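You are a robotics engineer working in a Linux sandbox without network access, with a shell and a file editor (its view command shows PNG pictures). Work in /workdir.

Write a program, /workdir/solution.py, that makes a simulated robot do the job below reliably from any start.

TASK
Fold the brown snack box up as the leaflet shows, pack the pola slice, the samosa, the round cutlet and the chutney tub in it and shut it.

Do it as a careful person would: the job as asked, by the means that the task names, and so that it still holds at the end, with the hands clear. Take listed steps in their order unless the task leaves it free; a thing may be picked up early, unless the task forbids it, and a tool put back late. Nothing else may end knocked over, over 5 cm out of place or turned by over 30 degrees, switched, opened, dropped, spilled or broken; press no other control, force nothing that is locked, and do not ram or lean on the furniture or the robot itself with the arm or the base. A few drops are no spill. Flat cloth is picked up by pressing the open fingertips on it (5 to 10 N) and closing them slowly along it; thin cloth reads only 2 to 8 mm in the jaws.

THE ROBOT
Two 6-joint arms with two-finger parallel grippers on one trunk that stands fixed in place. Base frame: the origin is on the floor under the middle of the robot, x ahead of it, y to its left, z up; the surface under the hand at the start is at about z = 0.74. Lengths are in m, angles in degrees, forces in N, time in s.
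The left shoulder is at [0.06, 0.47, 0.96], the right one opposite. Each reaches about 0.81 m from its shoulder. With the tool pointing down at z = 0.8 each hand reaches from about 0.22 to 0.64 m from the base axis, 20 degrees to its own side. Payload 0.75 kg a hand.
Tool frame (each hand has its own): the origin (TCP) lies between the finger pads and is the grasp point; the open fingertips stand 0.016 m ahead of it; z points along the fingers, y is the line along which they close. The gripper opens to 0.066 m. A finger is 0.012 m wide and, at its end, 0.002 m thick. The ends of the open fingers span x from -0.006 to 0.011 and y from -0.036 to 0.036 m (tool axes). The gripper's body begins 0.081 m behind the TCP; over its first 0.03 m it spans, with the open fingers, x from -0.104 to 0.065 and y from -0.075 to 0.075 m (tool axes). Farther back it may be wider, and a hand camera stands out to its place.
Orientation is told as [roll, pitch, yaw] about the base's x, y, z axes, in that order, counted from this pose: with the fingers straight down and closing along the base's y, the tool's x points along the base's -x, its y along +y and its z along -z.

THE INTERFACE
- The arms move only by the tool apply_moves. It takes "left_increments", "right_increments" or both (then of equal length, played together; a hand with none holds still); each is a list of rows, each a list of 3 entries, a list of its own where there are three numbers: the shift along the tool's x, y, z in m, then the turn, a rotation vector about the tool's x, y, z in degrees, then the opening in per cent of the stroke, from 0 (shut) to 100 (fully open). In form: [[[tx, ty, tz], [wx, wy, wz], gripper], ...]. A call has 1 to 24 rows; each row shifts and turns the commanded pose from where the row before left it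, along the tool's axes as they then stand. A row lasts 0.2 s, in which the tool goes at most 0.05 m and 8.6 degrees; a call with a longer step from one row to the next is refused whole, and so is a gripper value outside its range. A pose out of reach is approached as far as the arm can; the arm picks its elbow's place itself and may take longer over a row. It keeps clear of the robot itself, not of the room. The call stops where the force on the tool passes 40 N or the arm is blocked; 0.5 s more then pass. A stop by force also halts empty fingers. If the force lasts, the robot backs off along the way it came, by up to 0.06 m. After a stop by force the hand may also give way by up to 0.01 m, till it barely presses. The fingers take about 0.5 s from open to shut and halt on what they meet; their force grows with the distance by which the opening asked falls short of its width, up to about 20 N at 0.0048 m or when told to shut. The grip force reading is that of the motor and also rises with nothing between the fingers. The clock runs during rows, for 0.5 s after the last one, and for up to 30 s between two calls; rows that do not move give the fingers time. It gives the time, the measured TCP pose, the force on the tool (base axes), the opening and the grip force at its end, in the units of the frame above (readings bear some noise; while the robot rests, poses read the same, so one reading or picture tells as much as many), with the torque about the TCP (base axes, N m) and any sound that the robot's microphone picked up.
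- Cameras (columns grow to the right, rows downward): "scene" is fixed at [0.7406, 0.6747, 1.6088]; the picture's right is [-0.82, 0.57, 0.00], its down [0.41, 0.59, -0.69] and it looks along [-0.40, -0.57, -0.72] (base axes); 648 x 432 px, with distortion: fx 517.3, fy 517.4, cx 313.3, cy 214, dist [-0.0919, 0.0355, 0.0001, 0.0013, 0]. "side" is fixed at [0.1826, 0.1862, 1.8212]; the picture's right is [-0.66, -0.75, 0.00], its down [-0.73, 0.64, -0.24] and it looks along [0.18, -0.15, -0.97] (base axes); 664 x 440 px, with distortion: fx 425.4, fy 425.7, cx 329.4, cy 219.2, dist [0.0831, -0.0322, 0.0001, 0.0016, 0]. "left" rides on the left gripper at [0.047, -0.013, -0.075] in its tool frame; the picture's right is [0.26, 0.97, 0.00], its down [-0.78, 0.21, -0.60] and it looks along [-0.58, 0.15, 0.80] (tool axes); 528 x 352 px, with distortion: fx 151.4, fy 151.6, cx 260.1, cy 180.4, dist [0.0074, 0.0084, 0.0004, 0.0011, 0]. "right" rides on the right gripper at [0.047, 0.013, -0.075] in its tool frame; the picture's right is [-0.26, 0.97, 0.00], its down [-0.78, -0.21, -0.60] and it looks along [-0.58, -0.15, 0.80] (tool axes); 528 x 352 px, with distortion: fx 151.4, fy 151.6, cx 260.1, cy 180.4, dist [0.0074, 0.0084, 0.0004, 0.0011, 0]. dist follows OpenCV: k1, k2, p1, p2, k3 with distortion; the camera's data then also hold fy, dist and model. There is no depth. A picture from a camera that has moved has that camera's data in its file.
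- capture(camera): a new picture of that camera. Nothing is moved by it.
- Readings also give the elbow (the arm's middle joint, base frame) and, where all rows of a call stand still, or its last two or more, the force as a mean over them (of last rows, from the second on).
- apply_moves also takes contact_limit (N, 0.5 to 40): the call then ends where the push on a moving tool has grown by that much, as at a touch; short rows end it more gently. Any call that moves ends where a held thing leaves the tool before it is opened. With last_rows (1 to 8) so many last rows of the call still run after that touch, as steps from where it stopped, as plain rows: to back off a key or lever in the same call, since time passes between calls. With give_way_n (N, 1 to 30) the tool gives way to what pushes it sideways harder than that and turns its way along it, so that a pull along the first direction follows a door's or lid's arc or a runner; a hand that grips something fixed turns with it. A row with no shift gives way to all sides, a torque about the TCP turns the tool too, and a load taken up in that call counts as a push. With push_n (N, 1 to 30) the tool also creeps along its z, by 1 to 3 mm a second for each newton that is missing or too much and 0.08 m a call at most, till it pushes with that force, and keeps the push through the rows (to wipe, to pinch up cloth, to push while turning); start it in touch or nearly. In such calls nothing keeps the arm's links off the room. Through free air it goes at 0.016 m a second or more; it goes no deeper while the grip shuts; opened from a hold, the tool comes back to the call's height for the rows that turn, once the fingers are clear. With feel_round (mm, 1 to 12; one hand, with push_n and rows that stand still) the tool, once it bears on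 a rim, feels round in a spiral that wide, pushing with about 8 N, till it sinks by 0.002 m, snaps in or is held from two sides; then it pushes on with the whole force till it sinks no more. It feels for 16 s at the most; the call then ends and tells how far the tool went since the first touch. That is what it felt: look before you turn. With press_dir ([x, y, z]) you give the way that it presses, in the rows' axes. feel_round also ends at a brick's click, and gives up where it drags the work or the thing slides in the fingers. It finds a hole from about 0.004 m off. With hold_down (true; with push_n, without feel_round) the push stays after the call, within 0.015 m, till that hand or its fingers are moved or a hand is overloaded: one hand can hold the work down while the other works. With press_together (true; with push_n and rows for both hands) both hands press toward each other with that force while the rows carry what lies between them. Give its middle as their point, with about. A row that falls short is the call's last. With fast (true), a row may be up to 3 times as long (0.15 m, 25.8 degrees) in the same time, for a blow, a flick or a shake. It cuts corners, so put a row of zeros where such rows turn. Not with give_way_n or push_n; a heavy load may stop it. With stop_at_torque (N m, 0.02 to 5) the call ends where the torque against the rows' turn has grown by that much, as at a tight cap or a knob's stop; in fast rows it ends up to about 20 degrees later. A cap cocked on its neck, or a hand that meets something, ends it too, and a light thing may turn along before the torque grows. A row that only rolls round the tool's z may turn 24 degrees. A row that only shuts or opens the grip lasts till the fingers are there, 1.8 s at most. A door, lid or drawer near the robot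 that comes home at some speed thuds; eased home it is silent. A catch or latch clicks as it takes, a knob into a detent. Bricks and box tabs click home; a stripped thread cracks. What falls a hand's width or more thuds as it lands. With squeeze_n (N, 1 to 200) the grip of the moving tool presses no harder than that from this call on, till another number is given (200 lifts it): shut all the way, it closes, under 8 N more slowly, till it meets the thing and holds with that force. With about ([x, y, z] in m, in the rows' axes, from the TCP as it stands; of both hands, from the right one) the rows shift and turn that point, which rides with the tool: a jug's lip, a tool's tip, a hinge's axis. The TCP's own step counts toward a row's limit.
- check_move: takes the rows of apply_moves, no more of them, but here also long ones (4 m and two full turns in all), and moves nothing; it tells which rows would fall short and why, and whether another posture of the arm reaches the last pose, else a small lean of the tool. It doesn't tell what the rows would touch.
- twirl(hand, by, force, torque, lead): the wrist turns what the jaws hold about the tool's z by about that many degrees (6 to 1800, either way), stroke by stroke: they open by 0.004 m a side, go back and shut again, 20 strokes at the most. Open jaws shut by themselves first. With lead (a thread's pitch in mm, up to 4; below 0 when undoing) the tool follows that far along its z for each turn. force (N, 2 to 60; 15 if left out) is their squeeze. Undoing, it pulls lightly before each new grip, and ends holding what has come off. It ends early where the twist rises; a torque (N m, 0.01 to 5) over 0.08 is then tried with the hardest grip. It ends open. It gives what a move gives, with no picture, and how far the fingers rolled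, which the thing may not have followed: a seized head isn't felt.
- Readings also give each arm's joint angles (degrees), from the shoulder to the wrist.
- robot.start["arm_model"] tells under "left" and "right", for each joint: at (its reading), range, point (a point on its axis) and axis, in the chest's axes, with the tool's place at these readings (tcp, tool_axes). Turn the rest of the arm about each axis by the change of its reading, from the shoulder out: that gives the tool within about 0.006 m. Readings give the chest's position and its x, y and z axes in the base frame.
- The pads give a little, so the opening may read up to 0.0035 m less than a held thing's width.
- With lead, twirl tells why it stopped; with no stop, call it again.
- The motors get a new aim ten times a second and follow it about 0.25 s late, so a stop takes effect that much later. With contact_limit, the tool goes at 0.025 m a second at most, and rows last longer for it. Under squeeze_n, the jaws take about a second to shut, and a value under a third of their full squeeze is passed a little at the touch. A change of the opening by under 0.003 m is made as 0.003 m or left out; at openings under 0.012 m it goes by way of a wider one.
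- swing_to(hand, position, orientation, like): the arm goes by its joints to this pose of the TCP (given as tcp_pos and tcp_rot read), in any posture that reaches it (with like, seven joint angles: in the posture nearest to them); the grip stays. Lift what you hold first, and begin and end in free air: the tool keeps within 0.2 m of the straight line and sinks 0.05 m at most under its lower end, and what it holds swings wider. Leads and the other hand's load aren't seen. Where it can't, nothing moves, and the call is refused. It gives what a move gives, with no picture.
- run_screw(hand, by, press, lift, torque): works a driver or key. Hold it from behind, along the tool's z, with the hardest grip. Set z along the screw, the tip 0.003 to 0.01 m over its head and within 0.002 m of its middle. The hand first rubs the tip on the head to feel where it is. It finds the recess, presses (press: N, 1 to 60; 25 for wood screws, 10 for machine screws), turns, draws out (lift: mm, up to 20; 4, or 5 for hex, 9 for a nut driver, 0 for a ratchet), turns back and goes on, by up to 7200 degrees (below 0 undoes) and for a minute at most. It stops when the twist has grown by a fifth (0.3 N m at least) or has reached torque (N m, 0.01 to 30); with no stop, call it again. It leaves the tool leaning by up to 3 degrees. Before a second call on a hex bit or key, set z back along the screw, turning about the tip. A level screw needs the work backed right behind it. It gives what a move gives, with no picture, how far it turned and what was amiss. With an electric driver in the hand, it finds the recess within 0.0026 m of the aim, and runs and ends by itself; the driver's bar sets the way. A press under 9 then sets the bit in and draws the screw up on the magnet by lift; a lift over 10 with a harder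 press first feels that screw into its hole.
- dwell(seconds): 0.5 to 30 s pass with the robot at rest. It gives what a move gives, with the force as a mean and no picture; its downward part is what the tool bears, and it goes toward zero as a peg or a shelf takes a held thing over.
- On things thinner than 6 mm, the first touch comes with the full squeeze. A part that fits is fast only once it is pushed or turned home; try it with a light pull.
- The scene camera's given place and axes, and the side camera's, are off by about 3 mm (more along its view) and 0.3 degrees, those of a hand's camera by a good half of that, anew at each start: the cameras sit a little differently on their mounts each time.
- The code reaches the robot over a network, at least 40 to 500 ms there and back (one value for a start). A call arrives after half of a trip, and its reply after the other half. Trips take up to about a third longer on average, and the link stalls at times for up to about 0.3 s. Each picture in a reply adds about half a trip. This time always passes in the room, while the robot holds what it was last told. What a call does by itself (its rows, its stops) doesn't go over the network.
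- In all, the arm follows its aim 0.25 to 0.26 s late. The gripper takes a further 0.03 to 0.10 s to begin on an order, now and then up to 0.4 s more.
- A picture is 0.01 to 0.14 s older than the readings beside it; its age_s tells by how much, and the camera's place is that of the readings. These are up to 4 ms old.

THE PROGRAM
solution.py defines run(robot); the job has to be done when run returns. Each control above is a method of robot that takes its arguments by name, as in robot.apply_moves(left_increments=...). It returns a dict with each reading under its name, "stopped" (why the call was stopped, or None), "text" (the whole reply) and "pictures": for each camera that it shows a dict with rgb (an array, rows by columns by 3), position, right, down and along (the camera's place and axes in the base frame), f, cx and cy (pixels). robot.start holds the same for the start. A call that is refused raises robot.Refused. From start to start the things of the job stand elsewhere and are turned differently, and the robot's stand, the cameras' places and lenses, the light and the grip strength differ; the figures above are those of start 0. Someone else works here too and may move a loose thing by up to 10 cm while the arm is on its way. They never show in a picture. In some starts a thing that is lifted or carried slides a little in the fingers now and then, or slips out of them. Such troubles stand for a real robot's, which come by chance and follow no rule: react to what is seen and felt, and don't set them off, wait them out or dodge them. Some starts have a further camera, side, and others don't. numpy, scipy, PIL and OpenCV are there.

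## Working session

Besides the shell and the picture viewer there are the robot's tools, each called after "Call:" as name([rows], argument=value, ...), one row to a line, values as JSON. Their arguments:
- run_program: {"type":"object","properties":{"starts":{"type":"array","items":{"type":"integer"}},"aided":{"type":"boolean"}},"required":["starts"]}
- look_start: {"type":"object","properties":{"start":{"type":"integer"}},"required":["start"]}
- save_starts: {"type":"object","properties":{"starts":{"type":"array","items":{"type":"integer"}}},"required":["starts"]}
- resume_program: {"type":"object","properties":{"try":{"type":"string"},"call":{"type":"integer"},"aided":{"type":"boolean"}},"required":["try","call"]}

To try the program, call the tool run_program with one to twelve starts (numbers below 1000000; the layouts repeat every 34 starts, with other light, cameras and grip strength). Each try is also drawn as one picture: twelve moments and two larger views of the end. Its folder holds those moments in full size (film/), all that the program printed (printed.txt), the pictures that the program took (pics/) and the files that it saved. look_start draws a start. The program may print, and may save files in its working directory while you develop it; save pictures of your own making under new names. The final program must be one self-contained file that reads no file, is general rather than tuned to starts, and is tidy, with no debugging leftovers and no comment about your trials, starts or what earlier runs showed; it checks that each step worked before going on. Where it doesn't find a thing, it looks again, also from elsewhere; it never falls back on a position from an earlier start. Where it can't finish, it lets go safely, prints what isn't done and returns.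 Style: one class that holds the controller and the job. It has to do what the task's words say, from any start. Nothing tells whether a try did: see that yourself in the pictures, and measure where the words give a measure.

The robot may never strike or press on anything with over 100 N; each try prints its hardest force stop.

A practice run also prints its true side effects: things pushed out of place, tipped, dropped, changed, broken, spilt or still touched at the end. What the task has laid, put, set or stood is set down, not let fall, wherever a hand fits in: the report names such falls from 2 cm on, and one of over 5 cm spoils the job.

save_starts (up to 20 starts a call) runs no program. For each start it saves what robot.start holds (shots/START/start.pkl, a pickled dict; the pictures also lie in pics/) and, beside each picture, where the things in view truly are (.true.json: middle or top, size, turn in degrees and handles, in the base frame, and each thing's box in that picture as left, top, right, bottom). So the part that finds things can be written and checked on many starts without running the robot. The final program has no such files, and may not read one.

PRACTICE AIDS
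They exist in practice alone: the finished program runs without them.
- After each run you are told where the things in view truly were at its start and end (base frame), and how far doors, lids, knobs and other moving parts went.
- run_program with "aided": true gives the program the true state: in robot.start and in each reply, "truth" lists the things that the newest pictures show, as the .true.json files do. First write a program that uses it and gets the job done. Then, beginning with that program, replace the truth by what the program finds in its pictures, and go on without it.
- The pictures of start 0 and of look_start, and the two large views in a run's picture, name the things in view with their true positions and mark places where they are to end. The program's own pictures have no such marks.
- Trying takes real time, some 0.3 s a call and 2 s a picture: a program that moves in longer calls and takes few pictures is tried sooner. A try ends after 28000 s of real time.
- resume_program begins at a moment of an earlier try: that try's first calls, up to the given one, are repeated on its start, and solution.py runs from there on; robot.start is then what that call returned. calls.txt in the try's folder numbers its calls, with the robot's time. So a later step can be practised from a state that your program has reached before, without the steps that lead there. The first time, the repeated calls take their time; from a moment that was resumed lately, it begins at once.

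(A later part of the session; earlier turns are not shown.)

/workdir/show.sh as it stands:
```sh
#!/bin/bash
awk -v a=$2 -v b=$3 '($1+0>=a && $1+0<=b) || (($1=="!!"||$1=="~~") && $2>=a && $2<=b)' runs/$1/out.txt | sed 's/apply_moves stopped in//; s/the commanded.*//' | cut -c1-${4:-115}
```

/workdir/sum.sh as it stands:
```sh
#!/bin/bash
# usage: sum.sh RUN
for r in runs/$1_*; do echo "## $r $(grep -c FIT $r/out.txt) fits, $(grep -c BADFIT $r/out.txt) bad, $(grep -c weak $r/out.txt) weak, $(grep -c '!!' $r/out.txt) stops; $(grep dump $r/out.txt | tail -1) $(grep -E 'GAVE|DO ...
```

Call:
run_program(starts=[31,29,33,6,21,1,4,8], aided=true)

```text
start 31: the program ran to its end; ended at 1352 s after 813 calls; force stops 1, the hardest at 46 N; side effects: snack box is still touched; picture: runs/124_start31/film.png
truly, at the start (base frame, m): brown snack box middle [0.474, 0.173, 0.741], turned -12.0 degrees; pola slice middle [0.681, -0.237, 0.761], turned -94.0 degrees; brown snack box inside top [0.475, 0.175, 0.743], turned -12.0 degrees; samosa middle [0.598, -0.233, 0.759], turned -94.0 degrees; round cutlet middle [0.514, -0.227, 0.759], turned 86.0 degrees; chutney tub middle [0.431, -0.222, 0.761], turned -94.0 degrees; brown snack box left front ear middle [0.331, 0.073, 0.741], turned to -0.0 degrees (shut 90.0, open 0.0); brown snack box left side middle [0.356, 0.198, 0.741], turned to 0.0 degrees (shut 90.0, open 0.0); brown snack box front wall middle [0.449, 0.05, 0.741], turned to -0.0 degrees (shut 90.0, open 0.0); brown snack box wall top middle [0.444, 0.023, 0.741], turned to -0.0 degrees (shut 90.0, open 0.0); small white board middle [0.556, -0.23, 0.745], turned -94.0 degrees; brown snack box inner wall middle [0.438, -0.003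, 0.741], turned to 0.0 degrees (shut 90.0, open 0.0); brown snack box left back ear middle [0.382, 0.32, 0.741], turned to 0.0 degrees (shut 90.0, open 0.0); brown snack box back wall middle [0.5, 0.297, 0.741], turned to -0.0 degrees (shut 90.0, open 0.0); brown snack box right front ear middle [0.567, 0.024, 0.741], turned to -0.0 degrees (shut 90.0, open 0.0)
truly, at the end (base frame, m): brown snack box middle [0.25, 0.078, 0.792], turned -5.0 degrees; pola slice middle [0.335, 0.13, 0.762], turned -85.0 degrees; brown snack box inside top [0.251, 0.079, 0.793], turned -5.0 degrees; samosa middle [0.598, -0.233, 0.759], turned -94.0 degrees; round cutlet middle [0.514, -0.227, 0.759], turned 86.0 degrees; chutney tub middle [0.431, -0.222, 0.761], turned -94.0 degrees; brown snack box wall top middle [0.268, -0.021, 0.838], turned to 80.2 degrees (shut 90.0, open 0.0); brown snack box inner wall middle [0.257, -0.017, 0.818], turned to 98.8 degrees (shut 90.0, open 0.0); brown snack box front wall middle [0.255, -0.024, 0.817], turned to 89.5 degrees (shut 90.0, open 0.0); brown snack box right side middle [0.347, 0.07, 0.766], turned to 88.7 degrees (shut 90.0, open 0.0); brown snack box left side middle [0.178, 0.085, 0.86], turned to 88.7 degrees (shut 90.0, open 0.0); brown snack box left back ear middle [0.208, 0.181, 0.844], turned to 90.4 degrees (shut 90.0, open 0.0); brown snack box right back ear middle [0.33, 0.171, 0.776], turned to 88.9 degrees (shut 90.0, open 0.0); brown snack box lid flap middle [0.339, 0.39, 0.901], turned to 54.2 degrees (shut 90.0, open 0.0); brown snack box back wall middle [0.265, 0.2, 0.798], turned to 30.9 degrees (shut 90.0, open 0.0); brown snack box left lid wing middle [0.229, 0.305, 0.907], turned to 88.0 degrees (shut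 90.0, open 0.0)
truly, parts that move: brown snack box left front ear turns from 90 (shut) to 0 (open) degrees: -0 at the start, -28.5 to 153.1 on the way, 89.6 at the end; brown snack box left side turns from 90 (shut) to 0 (open) degrees: 0 at the start, 0 to 146.9 on the way, 88.7 at the end; brown snack box front wall turns from 90 (shut) to 0 (open) degrees: -0 at the start, -0.2 to 90.7 on the way, 89.5 at the end; brown snack box wall top turns from 90 (shut) to 0 (open) degrees: -0 at the start, -0.1 to 97.7 on the way, 80.2 at the end; brown snack box inner wall turns from 90 (shut) to 0 (open) degrees: 0 at the start, 0 to 110.1 on the way, 98.8 at the end; brown snack box left back ear turns from 90 (shut) to 0 (open) degrees: 0 at the start, -28.4 to 159.1 on the way, 90.4 at the end; brown snack box back wall turns from 90 (shut) to 0 (open) degrees: -0 at the start, -0.7 to 90.3 on the way, 30.9 at the end; brown snack box right front ear turns from 90 (shut) to 0 (open) degrees: -0 at the start, -33.5 to 151 on the way, 89.6 at the end

start 29: the program ran to its end; ended at 1211 s after 740 calls; force stops 2, the hardest at 40 N; side effects: snack box inner is still touched; picture: runs/124_start29/film.png
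truly, at the start (base frame, m): brown snack box middle [0.488, 0.135, 0.741], turned -8.0 degrees; pola slice middle [0.65, -0.176, 0.761], turned -90.0 degrees; brown snack box inside top [0.488, 0.137, 0.743], turned -8.0 degrees; samosa middle [0.568, -0.177, 0.759], turned -90.0 degrees; round cutlet middle [0.483, -0.178, 0.759], turned 90.0 degrees; chutney tub middle [0.4, -0.178, 0.761], turned -90.0 degrees; brown snack box left front ear middle [0.351, 0.025, 0.741], turned to -0.0 degrees (shut 90.0, open 0.0); brown snack box left side middle [0.368, 0.151, 0.741], turned to 0.0 degrees (shut 90.0, open 0.0); brown snack box front wall middle [0.471, 0.011, 0.741], turned to -0.0 degrees (shut 90.0, open 0.0); brown snack box wall top middle [0.467, -0.016, 0.741], turned to -0.0 degrees (shut 90.0, open 0.0); brown snack box inner wall middle [0.464, -0.043, 0.741], turned to 0.0 degrees (shut 90.0, open 0.0); brown snack box left back ear middle [0.385, 0.275, 0.741], turned to 0.0 degrees (shut 90.0, open 0.0); brown snack box back wall middle [0.505, 0.26, 0.741], turned to -0.0 degrees (shut 90.0, open 0.0); small white board middle [0.525, -0.178, 0.745], turned -90.0 degrees; brown snack box right front ear middle [0.59, -0.007, 0.741], turned to -0.0 degrees (shut 90.0, open 0.0); brown snack box right side middle [0.607, 0.119, 0.741], turned to 0.0 degrees (shut 90.0, open 0.0)
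truly, at the end (base frame, m): brown snack box middle [0.405, 0.072, 0.742], turned 0.0 degrees; pola slice middle [0.65, -0.176, 0.761], turned -90.0 degrees; brown snack box inside top [0.405, 0.074, 0.743], turned 0.0 degrees; samosa middle [0.568, -0.177, 0.759], turned -90.0 degrees; round cutlet middle [0.483, -0.178, 0.759], turned 90.0 degrees; chutney tub middle [0.4, -0.178, 0.761], turned -90.0 degrees; brown snack box inner wall middle [0.406, -0.056, 0.811], turned to 30.2 degrees (shut 90.0, open 0.0); brown snack box wall top middle [0.406, -0.058, 0.784], turned to 12.0 degrees (shut 90.0, open 0.0); brown snack box front wall middle [0.406, -0.043, 0.761], turned to 55.5 degrees (shut 90.0, open 0.0); brown snack box left front ear middle [0.332, -0.028, 0.772], turned to 86.7 degrees (shut 90.0, open 0.0); brown snack box right front ear middle [0.479, -0.028, 0.771], turned to 85.9 degrees (shut 90.0, open 0.0); brown snack box back wall middle [0.404, 0.198, 0.741], turned to 0.0 degrees (shut 90.0, open 0.0); brown snack box left back ear middle [0.329, 0.172, 0.771], turned to 85.4 degrees (shut 90.0, open 0.0); brown snack box right back ear middle [0.48, 0.172, 0.771], turned to 87.6 degrees (shut 90.0, open 0.0); brown snack box left side middle [0.303, 0.071, 0.765], turned to 76.4 degrees (shut 90.0, open 0.0); brown snack box right side middle [0.507, 0.073, 0.765], turned to 78.1 degrees (shut 90.0, open 0.0)
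truly, parts that move: brown snack box left front ear turns from 90 (shut) to 0 (open) degrees: -0 at the start, -26.6 to 151.9 on the way, 86.7 at the end; brown snack box left side turns from 90 (shut) to 0 (open) degrees: 0 at the start, -0.2 to 146 on the way, 76.4 at the end; brown snack box front wall turns from 90 (shut) to 0 (open) degrees: -0 at the start, -0.2 to 95.5 on the way, 55.5 at the end; brown snack box wall top turns from 90 (shut) to 0 (open) degrees: -0 at the start, -5.6 to 80.6 on the way, 12 at the end; brown snack box inner wall turns from 90 (shut) to 0 (open) degrees: 0 at the start, -0.1 to 81.7 on the way, 30.2 at the end; brown snack box left back ear turns from 90 (shut) to 0 (open) degrees: 0 at the start, -26.8 to 151 on the way, 85.4 at the end; brown snack box back wall turns from 90 (shut) to 0 (open) degrees: -0 at the start, -0.8 to 0.4 on the way, 0 at the end; brown snack box right front ear turns from 90 (shut) to 0 (open) degrees: -0 at the start, -27.9 to 150.4 on the way, 85.9 at the end

start 33: the program ran to its end; ended at 1558 s after 904 calls; force stops 0; side effects: none; picture: runs/124_start33/film.png
truly, at the start (base frame, m): brown snack box middle [0.428, 0.066, 0.741], turned -15.0 degrees; pola slice middle [0.684, -0.278, 0.761], turned -100.0 degrees; brown snack box inside top [0.428, 0.068, 0.743], turned -15.0 degrees; samosa middle [0.603, -0.265, 0.759], turned -100.0 degrees; round cutlet middle [0.519, -0.25, 0.759], turned 80.0 degrees; chutney tub middle [0.438, -0.236, 0.761], turned -100.0 degrees; brown snack box left side middle [0.311, 0.097, 0.741], turned to 0.0 degrees (shut 90.0, open 0.0); brown snack box left front ear middle [0.278, -0.026, 0.741], turned to -0.0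 degrees (shut 90.0, open 0.0); brown snack box front wall middle [0.395, -0.055, 0.741], turned to -0.0 degrees (shut 90.0, open 0.0); brown snack box left back ear middle [0.344, 0.218, 0.741], turned to 0.0 degrees (shut 90.0, open 0.0); small white board middle [0.561, -0.258, 0.745], turned -100.0 degrees; brown snack box back wall middle [0.461, 0.188, 0.741], turned to -0.0 degrees (shut 90.0, open 0.0); brown snack box wall top middle [0.388, -0.082, 0.741], turned to -0.0 degrees (shut 90.0, open 0.0); brown snack box inner wall middle [0.381, -0.108, 0.741], turned to 0.0 degrees (shut 90.0, open 0.0); brown snack box right side middle [0.544, 0.035, 0.741], turned to 0.0 degrees (shut 90.0, open 0.0); brown snack box right front ear middle [0.511, -0.088, 0.741], turned to -0.0 degrees (shut 90.0, open 0.0)
truly, at the end (base frame, m): brown snack box middle [0.388, 0.027, 0.741], turned 0.0 degrees; brown snack box inside top [0.388, 0.029, 0.743], turned 0.0 degrees; small white board middle [0.561, -0.258, 0.745], turned -100.0 degrees; brown snack box wall top middle [0.388, -0.071, 0.79], turned to 82.4 degrees (shut 90.0, open 0.0)
truly, parts that move: brown snack box left side turns from 90 (shut) to 0 (open) degrees: 0 at the start, 0 to 154.7 on the way, 89.8 at the end; brown snack box left front ear turns from 90 (shut) to 0 (open) degrees: -0 at the start, -59.1 to 152.9 on the way, 89.6 at the end; brown snack box front wall turns from 90 (shut) to 0 (open) degrees: -0 at the start, -0.2 to 90.5 on the way, 89.5 at the end; brown snack box left back ear turns from 90 (shut) to 0 (open) degrees: 0 at the start, -59.1 to 156.9 on the way, 89.4 at the end; brown snack box back wall turns from 90 (shut) to 0 (open) degrees: -0 at the start, -1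 to 90.5 on the way, 87.5 at the end; brown snack box wall top turns from 90 (shut) to 0 (open) degrees: -0 at the start, -1 to 97.1 on the way, 82.4 at the end; brown snack box inner wall turns from 90 (shut) to 0 (open) degrees: 0 at the start, -0.7 to 111.1 on the way, 98.1 at the end; brown snack box right side turns from 90 (shut) to 0 (open) degrees: 0 at the start, 0 to 148.6 on the way, 89.5 at the end

start 6: the program ran to its end; ended at 1082 s after 637 calls; force stops 0; side effects: none; picture: runs/124_start6/film.png
truly, at the start (base frame, m): brown snack box middle [0.349, 0.02, 0.741], turned -9.0 degrees; pola slice middle [0.59, -0.346, 0.761], turned -91.0 degrees; brown snack box inside top [0.349, 0.022, 0.743], turned -9.0 degrees; samosa middle [0.507, -0.345, 0.759], turned -91.0 degrees; round cutlet middle [0.423, -0.344, 0.759], turned 89.0 degrees; chutney tub middle [0.34, -0.342, 0.761], turned -91.0 degrees; brown snack box left side middle [0.23, 0.038, 0.741], turned to 0.0 degrees (shut 90.0, open 0.0); brown snack box front wall middle [0.33, -0.105, 0.741], turned to -0.0 degrees (shut 90.0, open 0.0); brown snack box right side middle [0.468, 0.002, 0.741], turned to 0.0 degrees (shut 90.0, open 0.0); brown snack box back wall middle [0.368, 0.144, 0.741], turned to -0.0 degrees (shut 90.0, open 0.0); brown snack box wall top middle [0.326, -0.132, 0.741], turned to -0.0 degrees (shut 90.0, open 0.0); brown snack box left front ear middle [0.211, -0.088, 0.741], turned to -0.0 degrees (shut 90.0, open 0.0); brown snack box right front ear middle [0.449, -0.124, 0.741], turned to -0.0 degrees (shut 90.0, open 0.0); brown snack box inner wall middle [0.322, -0.158, 0.741], turned to 0.0 degrees (shut 90.0, open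 0.0); brown snack box left back ear middle [0.248, 0.162, 0.741], turned to 0.0 degrees (shut 90.0, open 0.0); brown snack box right back ear middle [0.487, 0.126, 0.741], turned to 0.0 degrees (shut 90.0, open 0.0)
truly, at the end (base frame, m): brown snack box middle [0.377, 0.078, 0.741], turned 1.0 degrees; pola slice middle [0.59, -0.346, 0.761], turned -91.0 degrees; brown snack box inside top [0.377, 0.079, 0.743], turned 1.0 degrees; samosa middle [0.507, -0.345, 0.759], turned -91.0 degrees; round cutlet middle [0.423, -0.344, 0.759], turned 89.0 degrees; chutney tub middle [0.34, -0.342, 0.761], turned -91.0 degrees; brown snack box inner wall middle [0.379, -0.034, 0.799], turned to 69.4 degrees (shut 90.0, open 0.0); brown snack box wall top middle [0.379, -0.054, 0.783], turned to 26.1 degrees (shut 90.0, open 0.0); brown snack box front wall middle [0.379, -0.039, 0.761], turned to 53.0 degrees (shut 90.0, open 0.0); brown snack box right front ear middle [0.447, -0.021, 0.767], turned to 87.2 degrees (shut 90.0, open 0.0); brown snack box left back ear middle [0.305, 0.175, 0.767], turned to 89.9 degrees (shut 90.0, open 0.0); brown snack box back wall middle [0.376, 0.203, 0.742], turned to 0.1 degrees (shut 90.0, open 0.0); brown snack box right back ear middle [0.447, 0.177, 0.767], turned to 89.3 degrees (shut 90.0, open 0.0); brown snack box left front ear middle [0.31, -0.023, 0.767], turned to 87.7 degrees (shut 90.0, open 0.0); brown snack box right side middle [0.475, 0.079, 0.766], turned to 86.9 degrees (shut 90.0, open 0.0); brown snack box left side middle [0.28, 0.076, 0.766], turned to 86.6 degrees (shut 90.0, open 0.0)
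truly, parts that move: brown snack box left side turns from 90 (shut) to 0 (open) degrees: 0 at the start, 0 to 147.5 on the way, 86.6 at the end; brown snack box front wall turns from 90 (shut) to 0 (open) degrees: -0 at the start, -0.3 to 92.5 on the way, 53 at the end; brown snack box right side turns from 90 (shut) to 0 (open) degrees: 0 at the start, 0 to 149.6 on the way, 86.9 at the end; brown snack box back wall turns from 90 (shut) to 0 (open) degrees: -0 at the start, -0.8 to 0.2 on the way, 0.1 at the end; brown snack box wall top turns from 90 (shut) to 0 (open) degrees: -0 at the start, -7 to 84.3 on the way, 26.1 at the end; brown snack box left front ear turns from 90 (shut) to 0 (open) degrees: -0 at the start, -28.9 to 153.5 on the way, 87.7 at the end; brown snack box right front ear turns from 90 (shut) to 0 (open) degrees: -0 at the start, -36.5 to 152.2 on the way, 87.2 at the end; brown snack box inner wall turns from 90 (shut) to 0 (open) degrees: 0 at the start, -0.1 to 120.6 on the way, 69.4 at the end

start 21: the program ran to its end; ended at 1487 s after 878 calls; force stops 2, the hardest at 43 N; side effects: none; picture: runs/124_start21/film.png
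truly, at the start (base frame, m): brown snack box middle [0.282, 0.041, 0.741], turned -21.0 degrees; pola slice middle [0.325, -0.263, 0.761], turned 106.0 degrees; brown snack box inside top [0.282, 0.043, 0.743], turned -21.0 degrees; samosa middle [0.404, -0.24, 0.759], turned 106.0 degrees; round cutlet middle [0.485, -0.217, 0.759], turned -74.0 degrees; chutney tub middle [0.565, -0.195, 0.761], turned 106.0 degrees; small white board middle [0.445, -0.229, 0.745], turned 106.0 degrees; brown snack box right front ear middle [0.35, -0.12, 0.741], turned to -0.0 degrees (shut 90.0, open 0.0); brown snack box back wall middle [0.326, 0.159, 0.741], turned to -0.0 degrees (shut 90.0, open 0.0); brown snack box right side middle [0.395, -0.001, 0.741], turned to 0.0 degrees (shut 90.0, open 0.0); brown snack box left side middle [0.169, 0.084, 0.741], turned to 0.0 degrees (shut 90.0, open 0.0); brown snack box front wall middle [0.238, -0.076, 0.741], turned to -0.0 degrees (shut 90.0, open 0.0); brown snack box inner wall middle [0.219, -0.127, 0.741], turned to 0.0 degrees (shut 90.0, open 0.0); brown snack box wall top middle [0.228, -0.102, 0.741], turned to 0.0 degrees (shut 90.0, open 0.0); green napkin middle [0.538, -0.464, 0.763], its own corners [[0.553, -0.467, 0.741], [0.571, -0.36, 0.741], [0.506, -0.395, 0.754], [0.521, -0.583, 0.741]], 23% lying open; brown snack box right back ear middle [0.439, 0.116, 0.741], turned to 0.0 degrees (shut 90.0, open 0.0)
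truly, at the end (base frame, m): brown snack box middle [0.384, 0.022, 0.741], turned -1.0 degrees; pola slice middle [0.422, 0.062, 0.754], turned -92.0 degrees; brown snack box inside top [0.384, 0.023, 0.743], turned -1.0 degrees; samosa middle [0.347, 0.063, 0.752], turned -12.0 degrees; chutney tub middle [0.341, -0.019, 0.754], turned 135.0 degrees; green napkin middle [0.538, -0.464, 0.763], its own corners [[0.553, -0.467, 0.741], [0.571, -0.36, 0.741], [0.506, -0.395, 0.754], [0.521, -0.583, 0.741]], 23% lying open; small white board middle [0.445, -0.228, 0.745], turned 106.0 degrees; brown snack box wall top middle [0.383, -0.077, 0.79], turned to 80.1 degrees (shut 90.0, open 0.0); brown snack box front wall middle [0.383, -0.08, 0.766], turned to 89.5 degrees (shut 90.0, open 0.0)
truly, parts that move: brown snack box right front ear turns from 90 (shut) to 0 (open) degrees: -0 at the start, -27.9 to 148.8 on the way, 89.6 at the end; brown snack box back wall turns from 90 (shut) to 0 (open) degrees: -0 at the start, -0.8 to 90.5 on the way, 87.5 at the end; brown snack box right side turns from 90 (shut) to 0 (open) degrees: 0 at the start, 0 to 146.7 on the way, 89.6 at the end; brown snack box left side turns from 90 (shut) to 0 (open) degrees: 0 at the start, 0 to 151.5 on the way, 89.6 at the end; brown snack box front wall turns from 90 (shut) to 0 (open) degrees: -0 at the start, -0.2 to 90.5 on the way, 89.5 at the end; brown snack box inner wall turns from 90 (shut) to 0 (open) degrees: 0 at the start, 0 to 109.8 on the way, 98.9 at the end; brown snack box wall top turns from 90 (shut) to 0 (open) degrees: 0 at the start, -1.1 to 97.1 on the way, 80.1 at the end; brown snack box right back ear turns from 90 (shut) to 0 (open) degrees: 0 at the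 start, -27.9 to 154.1 on the way, 89.6 at the end

start 1: the program ran to its end; ended at 1381 s after 863 calls; force stops 2, the hardest at 41 N; side effects: none; picture: runs/124_start1/film.png
truly, at the start (base frame, m): brown snack box middle [0.453, 0.095, 0.741], turned -8.0 degrees; pola slice middle [0.338, -0.275, 0.761], turned 97.0 degrees; brown snack box inside top [0.453, 0.097, 0.743], turned -8.0 degrees; samosa middle [0.42, -0.265, 0.759], turned 97.0 degrees; round cutlet middle [0.504, -0.255, 0.759], turned -83.0 degrees; chutney tub middle [0.587, -0.245, 0.761], turned 97.0 degrees; brown snack box left side middle [0.333, 0.113, 0.741], turned to 0.0 degrees (shut 90.0, open 0.0); brown snack box left front ear middle [0.315, -0.013, 0.741], turned to -0.0 degrees (shut 90.0, open 0.0); brown snack box front wall middle [0.434, -0.029, 0.741], turned to -0.0 degrees (shut 90.0, open 0.0); brown snack box wall top middle [0.43, -0.056, 0.741], turned to -0.0 degrees (shut 90.0, open 0.0); brown snack box left back ear middle [0.352, 0.237, 0.741], turned to 0.0 degrees (shut 90.0, open 0.0); brown snack box inner wall middle [0.426, -0.083, 0.741], turned to 0.0 degrees (shut 90.0, open 0.0); brown snack box back wall middle [0.471, 0.22, 0.741], turned to -0.0 degrees (shut 90.0, open 0.0); brown snack box right side middle [0.572, 0.078, 0.741], turned to 0.0 degrees (shut 90.0, open 0.0); brown snack box right front ear middle [0.553, -0.048, 0.741], turned to -0.0 degrees (shut 90.0, open 0.0); small white board middle [0.462, -0.26, 0.745], turned 97.0 degrees
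truly, at the end (base frame, m): brown snack box middle [0.387, 0.035, 0.741], turned 1.0 degrees; pola slice middle [0.361, -0.279, 0.763], turned 107.0 degrees; brown snack box inside top [0.387, 0.037, 0.743], turned 1.0 degrees; samosa middle [0.423, -0.258, 0.759], turned 117.0 degrees; round cutlet middle [0.504, -0.255, 0.759], turned -83.0 degrees; chutney tub middle [0.587, -0.245, 0.761], turned 97.0 degrees; brown snack box wall top middle [0.388, -0.063, 0.79], turned to 80.8 degrees (shut 90.0, open 0.0); brown snack box inner wall middle [0.388, -0.06, 0.767], turned to 98.2 degrees (shut 90.0, open 0.0); brown snack box left side middle [0.291, 0.034, 0.766], turned to 89.5 degrees (shut 90.0, open 0.0); brown snack box front wall middle [0.388, -0.067, 0.766], turned to 89.5 degrees (shut 90.0, open 0.0); brown snack box left back ear middle [0.317, 0.133, 0.766], turned to 89.6 degrees (shut 90.0, open 0.0); brown snack box right side middle [0.484, 0.036, 0.766], turned to 88.7 degrees (shut 90.0, open 0.0); brown snack box back wall middle [0.386, 0.157, 0.754], turned to 31.1 degrees (shut 90.0, open 0.0); brown snack box right back ear middle [0.456, 0.135, 0.766], turned to 88.8 degrees (shut 90.0, open 0.0); brown snack box lid flap middle [0.384, 0.346, 0.881], turned to 57.6 degrees (shut 90.0, open 0.0); small white board middle [0.463, -0.26, 0.745], turned 97.0 degrees
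truly, parts that move: brown snack box left side turns from 90 (shut) to 0 (open) degrees: 0 at the start, 0 to 152.9 on the way, 89.5 at the end; brown snack box left front ear turns from 90 (shut) to 0 (open) degrees: -0 at the start, -52.3 to 152.6 on the way, 89.6 at the end; brown snack box front wall turns from 90 (shut) to 0 (open) degrees: -0 at the start, -0.3 to 90.5 on the way, 89.5 at the end; brown snack box wall top turns from 90 (shut) to 0 (open) degrees: -0 at the start, -0.6 to 81.7 on the way, 80.8 at the end; brown snack box left back ear turns from 90 (shut) to 0 (open) degrees: 0 at the start, -52.3 to 158.4 on the way, 89.6 at the end; brown snack box inner wall turns from 90 (shut) to 0 (open) degrees: 0 at the start, -0.1 to 119.1 on the way, 98.2 at the end; brown snack box back wall turns from 90 (shut) to 0 (open) degrees: -0 at the start, -0.5 to 90.3 on the way, 31.1 at the end; brown snack box right side turns from 90 (shut) to 0 (open) degrees: 0 at the start, 0 to 147 on the way, 88.7 at the end

start 4: the program ran to its end; ended at 1585 s after 868 calls; force stops 0; side effects: none; picture: runs/124_start4/film.png
truly, at the start (base frame, m): brown snack box middle [0.41, 0.144, 0.741], turned -25.0 degrees; pola slice middle [0.382, -0.2, 0.761], turned 85.0 degrees; brown snack box inside top [0.411, 0.145, 0.743], turned -25.0 degrees; samosa middle [0.464, -0.207, 0.759], turned 85.0 degrees; round cutlet middle [0.548, -0.214, 0.759], turned -95.0 degrees; chutney tub middle [0.631, -0.221, 0.761], turned 85.0 degrees; small white board middle [0.506, -0.21, 0.745], turned 85.0 degrees; brown snack box inner wall middle [0.334, -0.019, 0.741], turned to 0.0 degrees (shut 90.0, open 0.0); brown snack box right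 front ear middle [0.465, -0.023, 0.741], turned to -0.0 degrees (shut 90.0, open 0.0); brown snack box wall top middle [0.345, 0.005, 0.741], turned to -0.0 degrees (shut 90.0, open 0.0); brown snack box left front ear middle [0.247, 0.079, 0.741], turned to -0.0 degrees (shut 90.0, open 0.0); brown snack box front wall middle [0.357, 0.03, 0.741], turned to -0.0 degrees (shut 90.0, open 0.0); brown snack box left side middle [0.301, 0.195, 0.741], turned to 0.0 degrees (shut 90.0, open 0.0); brown snack box right side middle [0.519, 0.092, 0.741], turned to 0.0 degrees (shut 90.0, open 0.0); brown snack box left back ear middle [0.354, 0.308, 0.741], turned to 0.0 degrees (shut 90.0, open 0.0); brown snack box back wall middle [0.463, 0.258, 0.741], turned to -0.0 degrees (shut 90.0, open 0.0)
truly, at the end (base frame, m): brown snack box middle [0.389, 0.025, 0.741], turned 0.0 degrees; pola slice middle [0.43, 0.068, 0.754], turned -92.0 degrees; brown snack box inside top [0.389, 0.027, 0.743], turned 0.0 degrees; round cutlet middle [0.431, -0.017, 0.752], turned 173.0 degrees; small white board middle [0.506, -0.21, 0.745], turned 85.0 degrees; green napkin middle [0.638, -0.414, 0.763], its own corners [[0.653, -0.417, 0.741], [0.671, -0.31, 0.741], [0.606, -0.345, 0.754], [0.621, -0.533, 0.741]], 23% lying open; brown snack box wall top middle [0.389, -0.073, 0.79], turned to 80.0 degrees (shut 90.0, open 0.0); brown snack box left front ear middle [0.321, -0.073, 0.766], turned to 89.6 degrees (shut 90.0, open 0.0)
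truly, parts that move: brown snack box inner wall turns from 90 (shut) to 0 (open) degrees: 0 at the start, 0 to 109.3 on the way, 99 at the end; brown snack box right front ear turns from 90 (shut) to 0 (open) degrees: -0 at the start, -31.1 to 152.7 on the way, 89.6 at the end; brown snack box wall top turns from 90 (shut) to 0 (open) degrees: -0 at the start, -0.1 to 95.9 on the way, 80 at the end; brown snack box left front ear turns from 90 (shut) to 0 (open) degrees: -0 at the start, -27.9 to 153 on the way, 89.6 at the end; brown snack box front wall turns from 90 (shut) to 0 (open) degrees: -0 at the start, -0.2 to 90.6 on the way, 89.5 at the end; brown snack box left side turns from 90 (shut) to 0 (open) degrees: 0 at the start, 0 to 146.8 on the way, 89.6 at the end; brown snack box right side turns from 90 (shut) to 0 (open) degrees: 0 at the start, 0 to 148.1 on the way, 89.6 at the end; brown snack box left back ear turns from 90 (shut) to 0 (open) degrees: 0 at the start, -27.9 to 155.5 on the way, 89.7 at the end

start 8: the program ran to its end; ended at 1783 s after 899 calls; force stops 0; side effects: none; picture: runs/124_start8/film.png
truly, at the start (base frame, m): brown snack box middle [0.432, 0.145, 0.741], turned 23.0 degrees; pola slice middle [0.533, -0.151, 0.761], turned -89.0 degrees; brown snack box inside top [0.431, 0.146, 0.743], turned 23.0 degrees; samosa middle [0.45, -0.153, 0.759], turned -89.0 degrees; round cutlet middle [0.366, -0.153, 0.759], turned 91.0 degrees; chutney tub middle [0.283, -0.154, 0.761], turned -89.0 degrees; small white board middle [0.408, -0.153, 0.745], turned -89.0 degrees; brown snack box left side middle [0.321, 0.097, 0.741], turned to 0.0 degrees (shut 90.0, open 0.0); brown snack box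 left back ear middle [0.271, 0.212, 0.741], turned to 0.0 degrees (shut 90.0, open 0.0); green napkin middle [0.638, -0.414, 0.763], its own corners [[0.653, -0.417, 0.741], [0.671, -0.31, 0.741], [0.606, -0.345, 0.754], [0.621, -0.533, 0.741]], 23% lying open; brown snack box left front ear middle [0.372, -0.02, 0.741], turned to -0.0 degrees (shut 90.0, open 0.0); brown snack box back wall middle [0.381, 0.26, 0.741], turned to -0.0 degrees (shut 90.0, open 0.0); brown snack box front wall middle [0.482, 0.03, 0.741], turned to -0.0 degrees (shut 90.0, open 0.0); brown snack box wall top middle [0.493, 0.004, 0.741], turned to -0.0 degrees (shut 90.0, open 0.0); brown snack box inner wall middle [0.503, -0.02, 0.741], turned to 0.0 degrees (shut 90.0, open 0.0); brown snack box right side middle [0.542, 0.193, 0.741], turned to 0.0 degrees (shut 90.0, open 0.0)
truly, at the end (base frame, m): brown snack box middle [0.385, 0.056, 0.741], turned -1.0 degrees; pola slice middle [0.431, 0.11, 0.754], turned -130.0 degrees; brown snack box inside top [0.385, 0.057, 0.743], turned -1.0 degrees; round cutlet middle [0.426, 0.012, 0.752], turned -60.0 degrees; chutney tub middle [0.347, 0.016, 0.754], turned -69.0 degrees; small white board middle [0.408, -0.153, 0.745], turned -89.0 degrees; green napkin middle [0.638, -0.414, 0.763], its own corners [[0.653, -0.417, 0.741], [0.671, -0.31, 0.741], [0.606, -0.345, 0.754], [0.621, -0.533, 0.741]], 23% lying open
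truly, parts that move: brown snack box left side turns from 90 (shut) to 0 (open) degrees: 0 at the start, 0 to 152.7 on the way, 89.8 at the end; brown snack box left back ear turns from 90 (shut) to 0 (open) degrees: 0 at the start, -24.8 to 155.4 on the way, 89.4 at the end; brown snack box left front ear turns from 90 (shut) to 0 (open) degrees: -0 at the start, -52.3 to 152.3 on the way, 89.6 at the end; brown snack box back wall turns from 90 (shut) to 0 (open) degrees: -0 at the start, -0.6 to 90.5 on the way, 87.5 at the end; brown snack box front wall turns from 90 (shut) to 0 (open) degrees: -0 at the start, -0.2 to 90.5 on the way, 89.5 at the end; brown snack box wall top turns from 90 (shut) to 0 (open) degrees: -0 at the start, -1 to 97.2 on the way, 81.1 at the end; brown snack box inner wall turns from 90 (shut) to 0 (open) degrees: 0 at the start, 0 to 108.8 on the way, 98 at the end; brown snack box right side turns from 90 (shut) to 0 (open) degrees: 0 at the start, 0 to 148.8 on the way, 89.4 at the end
```

```bash
cd /workdir; ./sum.sh 124
```

```text
## runs/124_start1 119 fits, 4 bad, 0 weak, 5 stops; dump 698 step 8 real 1264s GAVE UP
715 TROUBLE ('the pola slice has moved')
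    carry < pack < attempt
759 TROUBLE ('the box has moved')
    carry < pack < attempt
799 TROUBLE ('the pola slice is not to be seen')
    find_food < pack < attempt
831 TROUBLE ('the pola slice is not to be seen')
    find_food < pack < attempt
863 TROUBLE ('the pola slice is not to be seen')
    find_food < pack < attempt
## runs/124_start21 113 fits, 4 bad, 2 weak, 3 stops; dump 876 step 13 real 1442s DONE
 home o 54.0 lid=94 tuck=86 fs=90
## runs/124_start29 101 fits, 1 bad, 0 weak, 4 stops; dump 464 step 5 real 1052s GAVE UP
513 TROUBLE ('the tabs of the front wall have not clicked')
    lock_front < attempt
569 TROUBLE ('the tabs of the front wall have not clicked')
    lock_front < attempt
627 TROUBLE ('the tabs of the front wall have not clicked')
    lock_front < attempt
683 TROUBLE ('the tabs of the front wall have not clicked')
    lock_front < attempt
740 TROUBLE ('the tabs of the front wall have not clicked')
    lock_front < attempt
## runs/124_start31 100 fits, 4 bad, 11 weak, 6 stops; dump 774 step 9 real 1429s GAVE UP
694 TROUBLE ('the right arm was stopped')
781 TROUBLE ('the box is not to be made out')
    look < look < approach < shift_box
789 TROUBLE ('the box is not to be made out')
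    look < look < recover < attempt
797 TROUBLE ('the box is not to be made out')
    look < look < recover < attempt
805 TROUBLE ('the box is not to be made out')
    look < look < recover < attempt
813 TROUBLE ('the box is not to be made out')
    look < look < recover < attempt
## runs/124_start33 115 fits, 4 bad, 0 weak, 5 stops; dump 902 step 13 real 1552s DONE
 home o 53.6 top=81 inner=98 lid=94 tuck=86 fs=90
## runs/124_start4 105 fits, 4 bad, 0 weak, 2 stops; dump 866 step 13 real 1484s DONE
698 TROUBLE ('the samosa has moved')
    carry < pack < attempt
 home o 53.5 lid=94 tuck=85
## runs/124_start6 86 fits, 8 bad, 0 weak, 4 stops; dump 357 step 5 real 814s GAVE UP
400 TROUBLE ('the tabs of the front wall have not clicked')
    lock_front < attempt
458 TROUBLE ('the tabs of the front wall have not clicked')
    lock_front < attempt
516 TROUBLE ('the tabs of the front wall have not clicked')
    lock_front < attempt
575 TROUBLE ('the tabs of the front wall have not clicked')
    lock_front < attempt
637 TROUBLE ('the tabs of the front wall have not clicked')
    lock_front < attempt
## runs/124_start8 111 fits, 4 bad, 0 weak, 4 stops; dump 897 step 13 real 1614s DONE
799 TROUBLE ('the chutney tub has moved')
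    carry < pack < attempt
 home o 53.9 lid=93 tuck=86
```

```bash
cd /workdir && ./show.sh 124_start6 325 425 100 | grep -v "pinch" | sed 's/ nfe=.*//; s/ ffe=.*//' | head -60
```

```text
326 FIT 93 0.63 d 0,2 -0.1 
328 hold l 1,48,18 e 1,2,0 F 0,0,24 o 40.5 ns=87 T=372,75,0
330 FIT 97 0.78 d 1,2 -0.2 
332 under (-1, 0) 9 r 3,-184,28 e 0,1,-1 F -1,0,-2 o 66.0 
334 lifted r 3,-63,103 e 0,0,0 F -3,-5,4 o 66.0 front=73 top=13 inner=59
335 off r 4,-140,136 e 1,0,-1 F 1,1,-2 o 66.0 front=38 top=1 inner=31
338 BADFIT 274 0.73 d -1,1 -0.3 front=49/38! inner=14/31!
342 FIT 291 0.70 d -1,1 -0.3 front=48/38! inner=14/31!
344 around (-1, 0) r 3,-119,57 e 0,1,0 F 0,-1,-2 o 66.0 front=39
345 clamp r 3,-134,48 e 0,4,0 F 5,9,0 o 3.1 front=54 top=-1 inner=19
346 lower 0.17 r 2,-132,49 e -1,6,1 F 0,8,0 o 3.7 front=56 top=4 T=372,74,0
347 lower 0.33 r 2,-132,49 e -1,7,2 F -2,6,4 o 4.8 top=9 inner=23
348 lower 0.50 r 2,-131,49 e -1,9,3 F -2,6,5 o 6.1 front=54 top=13 inner=24
349 lower 0.67 r 2,-133,48 e -1,9,6 F -3,5,9 o 7.5 front=50 top=24
350 lower 0.83 r 2,-140,39 e -1,3,2 F -4,2,9 o 9.2 front=31 top=60 inner=20
351 lower 1.00 r 2,-148,23 e -1,-4,-7 F -5,-3,6 o 2.7 front=5 top=84 inner=21
352 dwell r 2,-148,23 e -1,-4,-7 F -3,-2,6 o 2.7 
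354 off r 2,-124,111 e -1,0,-1 F 0,0,-3 o 65.6 front=26 top=46 inner=24
357 FIT 284 0.79 d -1,1 -0.5 front=23/26 top=60/46! inner=14/24!
360 FIT 68 0.83 d 2,3 -0.8 top=59/46! inner=13/24!
364 roll 54 r 5,-184,46 e 2,-1,0 F -2,-3,2 o 53.4 
365 roll 54 r 5,-173,56 e 2,-1,1 F 0,-1,-3 o 53.4 front=35 inner=28
366 roll 54 r 5,-161,61 e 2,0,0 F -2,-5,1 o 53.4 front=44 top=51 inner=31
367 roll 54 r 4,-147,65 e 1,1,1 F -2,-4,1 o 53.4 front=49 top=57 inner=34
368 roll 54 r 2,-134,65 e -1,1,0 F -2,-5,0 o 53.4 front=52 top=62 inner=38
369 roll 54 r 2,-121,62 e -1,1,-1 F -2,-5,2 o 53.4 front=53 top=68 inner=41
370 roll 54 r 1,-110,57 e -2,0,-2 F -3,-5,4 o 53.4 front=60 top=70 inner=43
371 roll 39 r 2,-104,54 e -1,-5,-5 F -5,-7,7 o 39.4 front=73 inner=46 ns=92 fs=91
372 roll 37 r 2,-102,57 e -1,-5,-1 F -9,-10,12 o 38.1 front=74 top=64 inner=54
373 roll 35 r 2,-99,60 e -1,-4,3 F -8,-8,14 o 37.7 front=76 top=53 inner=66
374 roll 30 r 2,-95,60 e -1,-3,6 F -9,-9,16 o 34.0 front=81 top=34 inner=86
375 roll 40 r 4,-101,55 e 1,-4,-4 F 3,2,0 o 40.5 front=75 top=55 inner=60 ns=87 fs=87
376 roll 51 r 5,-96,56 e 2,-6,-4 F -4,-6,1 o 51.0 front=73 inner=54
377 roll 50 r 5,-97,49 e 2,-10,-8 F -3,-8,1 o 50.0 front=68 top=47 inner=44
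378 roll 49 r 7,-98,46 e 4,-12,-10 F -3,-7,0 o 50.0 
379 roll 46 r 9,-100,41 e 6,-13,-9 F 0,-1,3 o 46.2 front=67
380 roll 37 r 9,-94,43 e 6,-9,-1 F -5,-9,9 o 39.8 front=78 top=33 inner=47 ns=86
381 roll 32 r 9,-94,43 e 6,-7,4 F -2,-7,13 o 37.1 front=80 top=10 inner=69
382 roll 27 r 9,-92,44 e 6,-4,8 F 2,-5,10 o 37.1 front=81 top=6 inner=70
398 off r 5,-98,94 e 2,-1,-1 F 0,0,-2 o 65.6 front=44 top=26 inner=43
399 BADFIT 101 0.72 d 0,1 -0.4 front=35/44! top=47/26! inner=33/43!
400 TROUBLE Failure('the tabs of the front wall have not clicked') l -2,97,93 e -1,1,-1 F 3,-1,-2 o 
406 FIT 339 0.92 d -1,0 -0.4 front=42/44 top=45/26! inner=25/43!
410 FIT 398 0.86 d -1,1 -0.4 front=41/44 top=49/26! inner=21/43!
413 FIT 88 0.67 d -1,1 -0.3 top=49/26! inner=21/43!
415 hold l 1,48,18 e 1,1,0 F -1,-1,24 o 40.1 T=373,74,0
418 BADFIT 60 0.72 d 4,4 -0.5 top=48/26! inner=21/43!
422 roll 54 r 5,-167,60 e 2,-2,1 F -3,-5,2 o 53.7 top=34
423 roll 54 r 5,-158,63 e 2,-2,1 F -2,-4,0 o 53.7 front=52 top=35
424 roll 54 r 5,-148,65 e 2,-1,0 F -3,-4,2 o 53.7 front=60 top=37 inner=44
425 roll 54 r 5,-138,65 e 2,-1,-1 F -2,-5,1 o 53.7 front=69 top=39 inner=46
```

```bash
cd /workdir && ./show.sh 124_start29 445 545 100 | grep -v "pinch" | sed 's/ nfe=.*//; s/ ffe=.*//' | head -52
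```

```text
447 FIT 252 0.68 d -2,1 -0.4 front=45/33! inner=11/33!
451 around (-1, 0) r 3,-129,54 e 0,-1,-1 F 2,2,-3 o 66.1 
452 clamp r 3,-145,42 e 0,-1,-1 F 1,0,2 o 4.2 front=41 inner=19
453 lower 0.17 r 3,-146,42 e 0,-3,-2 F -2,3,1 o 3.8 front=38 top=11 inner=21
454 lower 0.33 r 3,-146,41 e 0,-3,-2 F -1,4,2 o 3.8 front=35 top=22
455 lower 0.50 r 3,-145,40 e 0,-2,-2 F -1,5,2 o 3.8 front=32 top=33
456 lower 0.67 r 3,-146,37 e 0,-2,-3 F -2,2,2 o 3.8 front=26 top=48 inner=20
457 lower 0.83 r 3,-146,32 e 0,-2,-4 F -2,2,2 o 3.2 front=18 top=66 inner=18
458 lower 1.00 r 3,-145,26 e 0,-1,-3 F -3,0,4 o 2.8 front=11 top=80 inner=19
459 dwell r 3,-145,26 e 0,-1,-4 F -2,-1,5 o 2.8 
461 off r 4,-126,111 e 1,-2,-1 F 0,-1,-2 o 65.5 front=30 top=44 inner=25
464 FIT 277 0.78 d -2,1 -0.5 front=27/30 top=59/44! inner=11/25!
467 FIT 61 0.85 d -1,3 0.2 top=59/44! inner=10/25!
473 roll 54 r 3,-180,50 e 0,0,0 F -3,-4,1 o 53.6 T=404,67,0
474 roll 54 r 4,-170,58 e 1,-1,0 F -1,-2,0 o 53.6 front=36 inner=30
475 roll 54 r 4,-158,62 e 1,0,-1 F -3,-5,1 o 53.6 front=44 top=48 inner=33
476 roll 54 r 3,-144,67 e 0,2,1 F -3,-4,1 o 53.6 front=48 top=53 inner=37
477 roll 54 r 2,-132,66 e -1,2,0 F -3,-5,1 o 53.6 front=51 top=58 inner=40
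478 roll 54 r 1,-121,63 e -2,1,-1 F -3,-5,3 o 53.6 front=54 top=62 inner=43
479 roll 54 r 1,-111,58 e -2,-1,-2 F -3,-7,3 o 53.6 front=60 top=65 inner=46
480 roll 39 r 2,-104,54 e -1,-5,-6 F -4,-6,7 o 39.9 front=70 top=66 inner=49 ns=90 fs=90
481 roll 38 r 1,-102,55 e -2,-5,-3 F -6,-7,10 o 38.1 front=72 top=64 inner=55 ns=92 fs=92 T=404,67,1
482 roll 36 r 1,-100,58 e -2,-4,1 F -5,-4,12 o 38.1 front=74 top=54 inner=66
483 roll 33 r 1,-96,59 e -2,-3,4 F -8,-5,13 o 36.7 front=77 top=40 inner=82
484 roll 41 r 4,-103,55 e 1,-5,-5 F 2,2,0 o 41.3 front=70 top=59 inner=57 ns=88 fs=88
485 roll 51 r 6,-98,56 e 3,-7,-5 F -1,-4,1 o 51.8 front=68 top=37 inner=40 ns=86 fs=86
486 roll 51 r 7,-101,48 e 4,-13,-10 F -4,-7,0 o 51.8 front=61
487 roll 49 r 7,-100,45 e 4,-13,-11 F -6,-7,1 o 49.0 front=64
488 roll 47 r 11,-102,41 e 8,-15,-10 F -4,-5,2 o 46.2 front=63
489 roll 38 r 11,-97,39 e 8,-11,-6 F -4,-9,3 o 38.5 front=73
490 roll 32 r 11,-96,36 e 8,-10,-4 F 3,-1,4 o 32.5 front=77 top=32 inner=34
   !! 491  row 2 (right hand): the held thing left the tool; 
495 roll 27 r 9,-91,36 e 6,-2,1 F -2,-11,2 o 26.2 front=82 top=24 inner=26 T=403,71,1
   !! 496  row 3 (right hand): the held thing left the tool; 
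503 seat r 7,-97,36 e 4,0,0 F -3,-6,0 o 2.4 front=92 top=2 inner=17 ns=84
504 bear 6 r 7,-97,36 e 4,0,0 F 0,-3,8 o 2.8 
505 bear 13 r 7,-97,36 e 4,0,0 F -1,-4,13 o 2.8 
506 bear 20 r 7,-96,36 e 4,0,0 F 4,3,19 o 2.8 
507 bear 26 r 7,-97,36 e 4,0,0 F 3,0,24 o 2.8 
509 off r 2,-98,94 e -1,-1,-2 F 1,0,-2 o 65.8 front=52 top=17 inner=28
512 FIT 243 0.68 d -2,1 0.3 front=50/52 top=45/17! inner=50/28!
513 TROUBLE Failure('the tabs of the front wall have not clicked') l -1,93,94 e -1,1,0 F 3,-2,-2 o 4
519 FIT 267 0.77 d -3,1 0.3 front=50/52 top=43/17! inner=50/28!
523 FIT 284 0.74 d -3,1 0.3 front=50/52 top=45/17! inner=59/28!
526 FIT 75 0.63 d -3,2 0.3 top=46/17! inner=60/28!
528 hold l 1,47,16 e 1,0,-2 F -2,0,23 o 40.3 
531 FIT 46 0.63 d -4,1 0.2 top=46/17! inner=60/28!
537 roll 54 r 3,-146,55 e 0,1,-1 F -4,-3,1 o 53.9 front=49
538 roll 54 r 1,-139,54 e -2,1,-2 F -3,-5,1 o 53.9 
539 roll 54 r 0,-133,53 e -3,0,-2 F -3,-2,2 o 53.9 
540 roll 54 r 0,-128,50 e -3,-1,-4 F -3,-4,1 o 53.9 
541 roll 54 r 0,-124,47 e -3,-2,-5 F -3,-4,1 o 53.9 
```

```bash
cd /workdir && cat > /tmp/r.py <<'EOF'
import glob,re,sys
for f in sorted(glob.glob('runs/12[134]_*/out.txt')):
    st={}; L=open(f).read().split('\n'); n=0; out=''; on=False
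    for l in L:
        if 'FIT' in l:
            if not on: est=' '.join(re.findall(r'(?:front|top|inner)=\S+',l)) or est
            continue
        for k,v in re.findall(r'\b(front|top|inner)=(-?\d+)',l): st[k]=v
        if l.startswith('== locking'): on=True; out=f"{f[5:16]} {est.replace('front=','').replace('top=','').replace('inner=','').replace('!','')} |"
        if on and ' roll ' in l:
            n+=1
            if n in(3,5,7,8,11,13,19): out+=f" {n}:{st['front']},{st['top']},{st['inner']}"
            if n==7: out+=' ['+l.split()[4]+']'
        if on and (' off ' in l): print(out,'>',st['front'],st['top'],st['inner']); break
EOF
est='' python3 - <<'EOF'
exec(open('/tmp/r.py').read().replace("st={};","st={}; est='';"))
EOF
```

```text
121_start0/ 32/31 42/41 | 3:53,46,16 5:72,51,18 7:90,58,21 [2,-107,62] 8:87,72,28 11:88,95,33 13:85,74,22 19:90,98,42 > 89 72 101
121_start5/ 30/31 48/46 | 3:54,52,16 5:71,60,20 7:86,69,23 [-1,-107,58] 8:83,78,30 11:84,81,45 13:81,74,29 19:90,95,48 > 90 80 100
121_start9/ 30/32 48/43 | 3:54,48,17 5:72,55,19 7:89,62,21 [0,-106,58] 8:83,79,27 11:85,88,38 13:83,74,24 19:90,97,48 > 90 80 100
123_start16 35/37 41/38 | 3:59,41,15 5:75,46,17 7:91,55,21 [1,-108,61] 8:87,69,27 11:88,94,32 13:85,72,22 19:90,98,42 > 90 80 99
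123_start2/ 31/31 48/47 | 3:54,52,16 5:72,60,18 7:89,68,21 [0,-106,59] 8:87,82,26 11:88,97,37 13:82,79,23 19:90,97,50 > 90 80 99
123_start25 20/24 60/48 | 3:43,57,33 5:46,71,42 7:45,48,31 [0,-113,45] 8:54,48,31 11:76,21,48 13:68,45,29 19:79,22,48 > 42 46 31
123_start3/ 31/33 48/46 | 3:53,50,14 5:72,56,16 7:90,65,20 [2,-108,57] 8:88,79,25 11:88,97,34 13:85,78,21 19:90,98,47 > 90 78 100
123_start7/ 24/29 51/28 13/32 | 3:52,31,33 5:72,36,37 7:90,44,43 [5,-109,58] 8:88,53,54 11:87,77,60 13:85,60,42 19:91,83,58 > 90 80 100
124_start1/ 25/28 59/45 15/25 | 3:46,49,31 5:53,60,38 7:64,66,42 [-2,-111,59] 8:72,70,46 11:89,63,66 13:77,59,51 19:90,74,70 > 90 74 105
124_start21 36/35 43/44 | 3:53,48,16 5:69,55,20 7:85,62,22 [2,-112,59] 8:85,73,28 11:85,88,39 13:81,72,25 19:90,96,45 > 90 80 99
124_start29 27/30 59/44 11/25 | 3:44,48,33 5:51,58,40 7:60,65,46 [1,-111,58] 8:70,66,49 11:77,40,82 13:68,37,40 19:82,24,26 > 52 17 28
124_start31 31/34 48/45 | 3:56,47,15 5:74,53,17 7:91,62,21 [3,-112,58] 8:91,76,26 11:88,96,34 13:84,76,22 19:90,97,48 > 90 80 99
124_start33 32/33 46/45 | 3:54,48,18 5:70,56,20 7:87,63,22 [1,-112,58] 8:88,75,28 11:88,96,36 13:80,76,25 19:90,97,44 > 90 80 99
124_start4/ 28/27 48/32 15/31 | 3:50,38,33 5:70,43,37 7:91,51,41 [2,-112,57] 8:91,61,50 11:88,87,57 13:83,67,41 19:90,92,58 > 90 80 100
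124_start6/ 23/26 60/46 14/24 | 3:44,51,31 5:52,62,38 7:60,70,43 [1,-110,57] 8:73,70,46 11:81,34,86 13:73,55,54 19:81,6,70 > 44 26 43
124_start8/ 35/36 43/42 | 3:54,45,16 5:71,51,17 7:87,58,20 [2,-112,60] 8:87,73,26 11:88,95,32 13:82,74,22 19:90,97,41 > 90 78 101
```

```bash
cd /workdir && for r in runs/124_* runs/123_start{25,7,2}; do echo -n "${r:5} "; sed -n '/== creasing/,/== locking/p' $r/out.txt | grep -E " rock | off |lifted|under" | head -6 | sed -E 's/^ *[0-9]+ (rock|off|lifted|under[^r]*) . /\1 /; s/ -?[0-9]+,-?[0-9]+,-?[0-9]+ e [-0-9,]+ F [-0-9,]+ o [0-9.]+//; s/ (ns|fs|nfe|ffe|nbe|fbe|T|tilt)=[-0-9,]+//g; s/front=/f/; s/top=/t/; s/inner=/i/' | tr '\n' ';' | cut -c1-170; echo; done
```

```text
124_start1 rock t9 i26;off t0 i7;rock t9 i32;off t0 i11;rock t6 i40;off t0 i15;

124_start21 rock t9 i26;off t0 i7;rock t6 i34;off t-1 i12;rock t5 i42;off t-1 i16;

124_start29 rock t12 i23;off t0 i5;rock t10 i30;off t0 i10;rock t8 i37;off t0 i13;

124_start31 rock t10 i24;off t0 i6;rock t10 i31;off t0 i10;rock t7 i39;off t0 i14;

124_start33 rock t12 i22;off t0 i5;rock t7 i30;off t-1 i10;rock t6 i35;off t-1 i12;

124_start4 rock t10 i24;off t0 i7;rock t10 i32;off t0 i11;rock t8 i38;off t0 i15;

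124_start6 rock t7 i26;off t-1 i7;rock t9 i32;off t0 i11;rock t7 i39;off t0 i15;

124_start8 rock t10 i25;off t1 i7;rock t7 i33;off t-1 i11;rock t6 i38;off t-1 i15;

123_start25 rock t11 i23;off t0 i5;rock t7 i32;off t-1 i10;rock t8 i36;off t0 i13;

123_start7 rock t10 i25;off t0 i7;rock t9 i32;off t0 i11;rock t6 i38;off t-1 i14;

123_start2 rock t8 i25;off t-1 i7;rock t6 i33;off t-1 i12;rock t6 i38;off t-1 i14;
```

```bash
cd /workdir && for r in runs/124_* runs/123_start{25,7,2}; do echo -n "${r:9} "; sed -n '/== raising the front/,/== locking/p' $r/out.txt | grep -E " off |lifted|under" | head -3 | sed -E 's/^ *[0-9]+ //; s/ e [-0-9,]+ F [-0-9,]+ o [0-9.]+//; s/ (ns|fs|nfe|ffe|nbe|fbe|T|tilt)=[-0-9,]+//g; s/front=/f/; s/top=/t/; s/inner=/i/; s/(lifted|off) r [-0-9,]+/\1/' | tr '\n' ';' | cut -c1-150; done
```

```text
start1 under (-1, 0) 10 r 3,-185,28 ;lifted f71 t14 i59;off f36 t1 i31;
start21 under (-1, 0) 10 r 2,-184,29 ;lifted f88 t8 i30;off f46 t1 i18;
start29 under (-1, 0) 7 r 2,-185,29 ;lifted f66 t14 i61;off f34 t1 i33;
start31 under (-1, 0) 9 r 4,-185,30 ;lifted f90 t7 i26;off f47 t1 i17;
start33 under (-1, 0) 10 r 3,-185,29 ;lifted f87 t8 i31;off f46 t1 i19;
start4 under (-1, 0) 10 r 3,-184,30 ;lifted f71 t14 i57;off f36 t1 i30;
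start6 under (-1, 0) 9 r 3,-184,28 ;lifted f73 t13 i59;off f38 t1 i31;
start8 under (-1, 0) 9 r 3,-184,28;lifted f87 t7 i26;off f47 t1 i17;
start25 under (1, 10) 11 r -1,-184,28 ;lifted f70 t14 i58;off f36 t1 i31;
start7 under (-1, 0) 9 r 3,-186,29 ;lifted f67 t14 i59;off f34 t1 i32;
start2 under (-1, 0) 8 r 3,-185,28 ;lifted f90 t8 i24;off f48 t1 i16;
```

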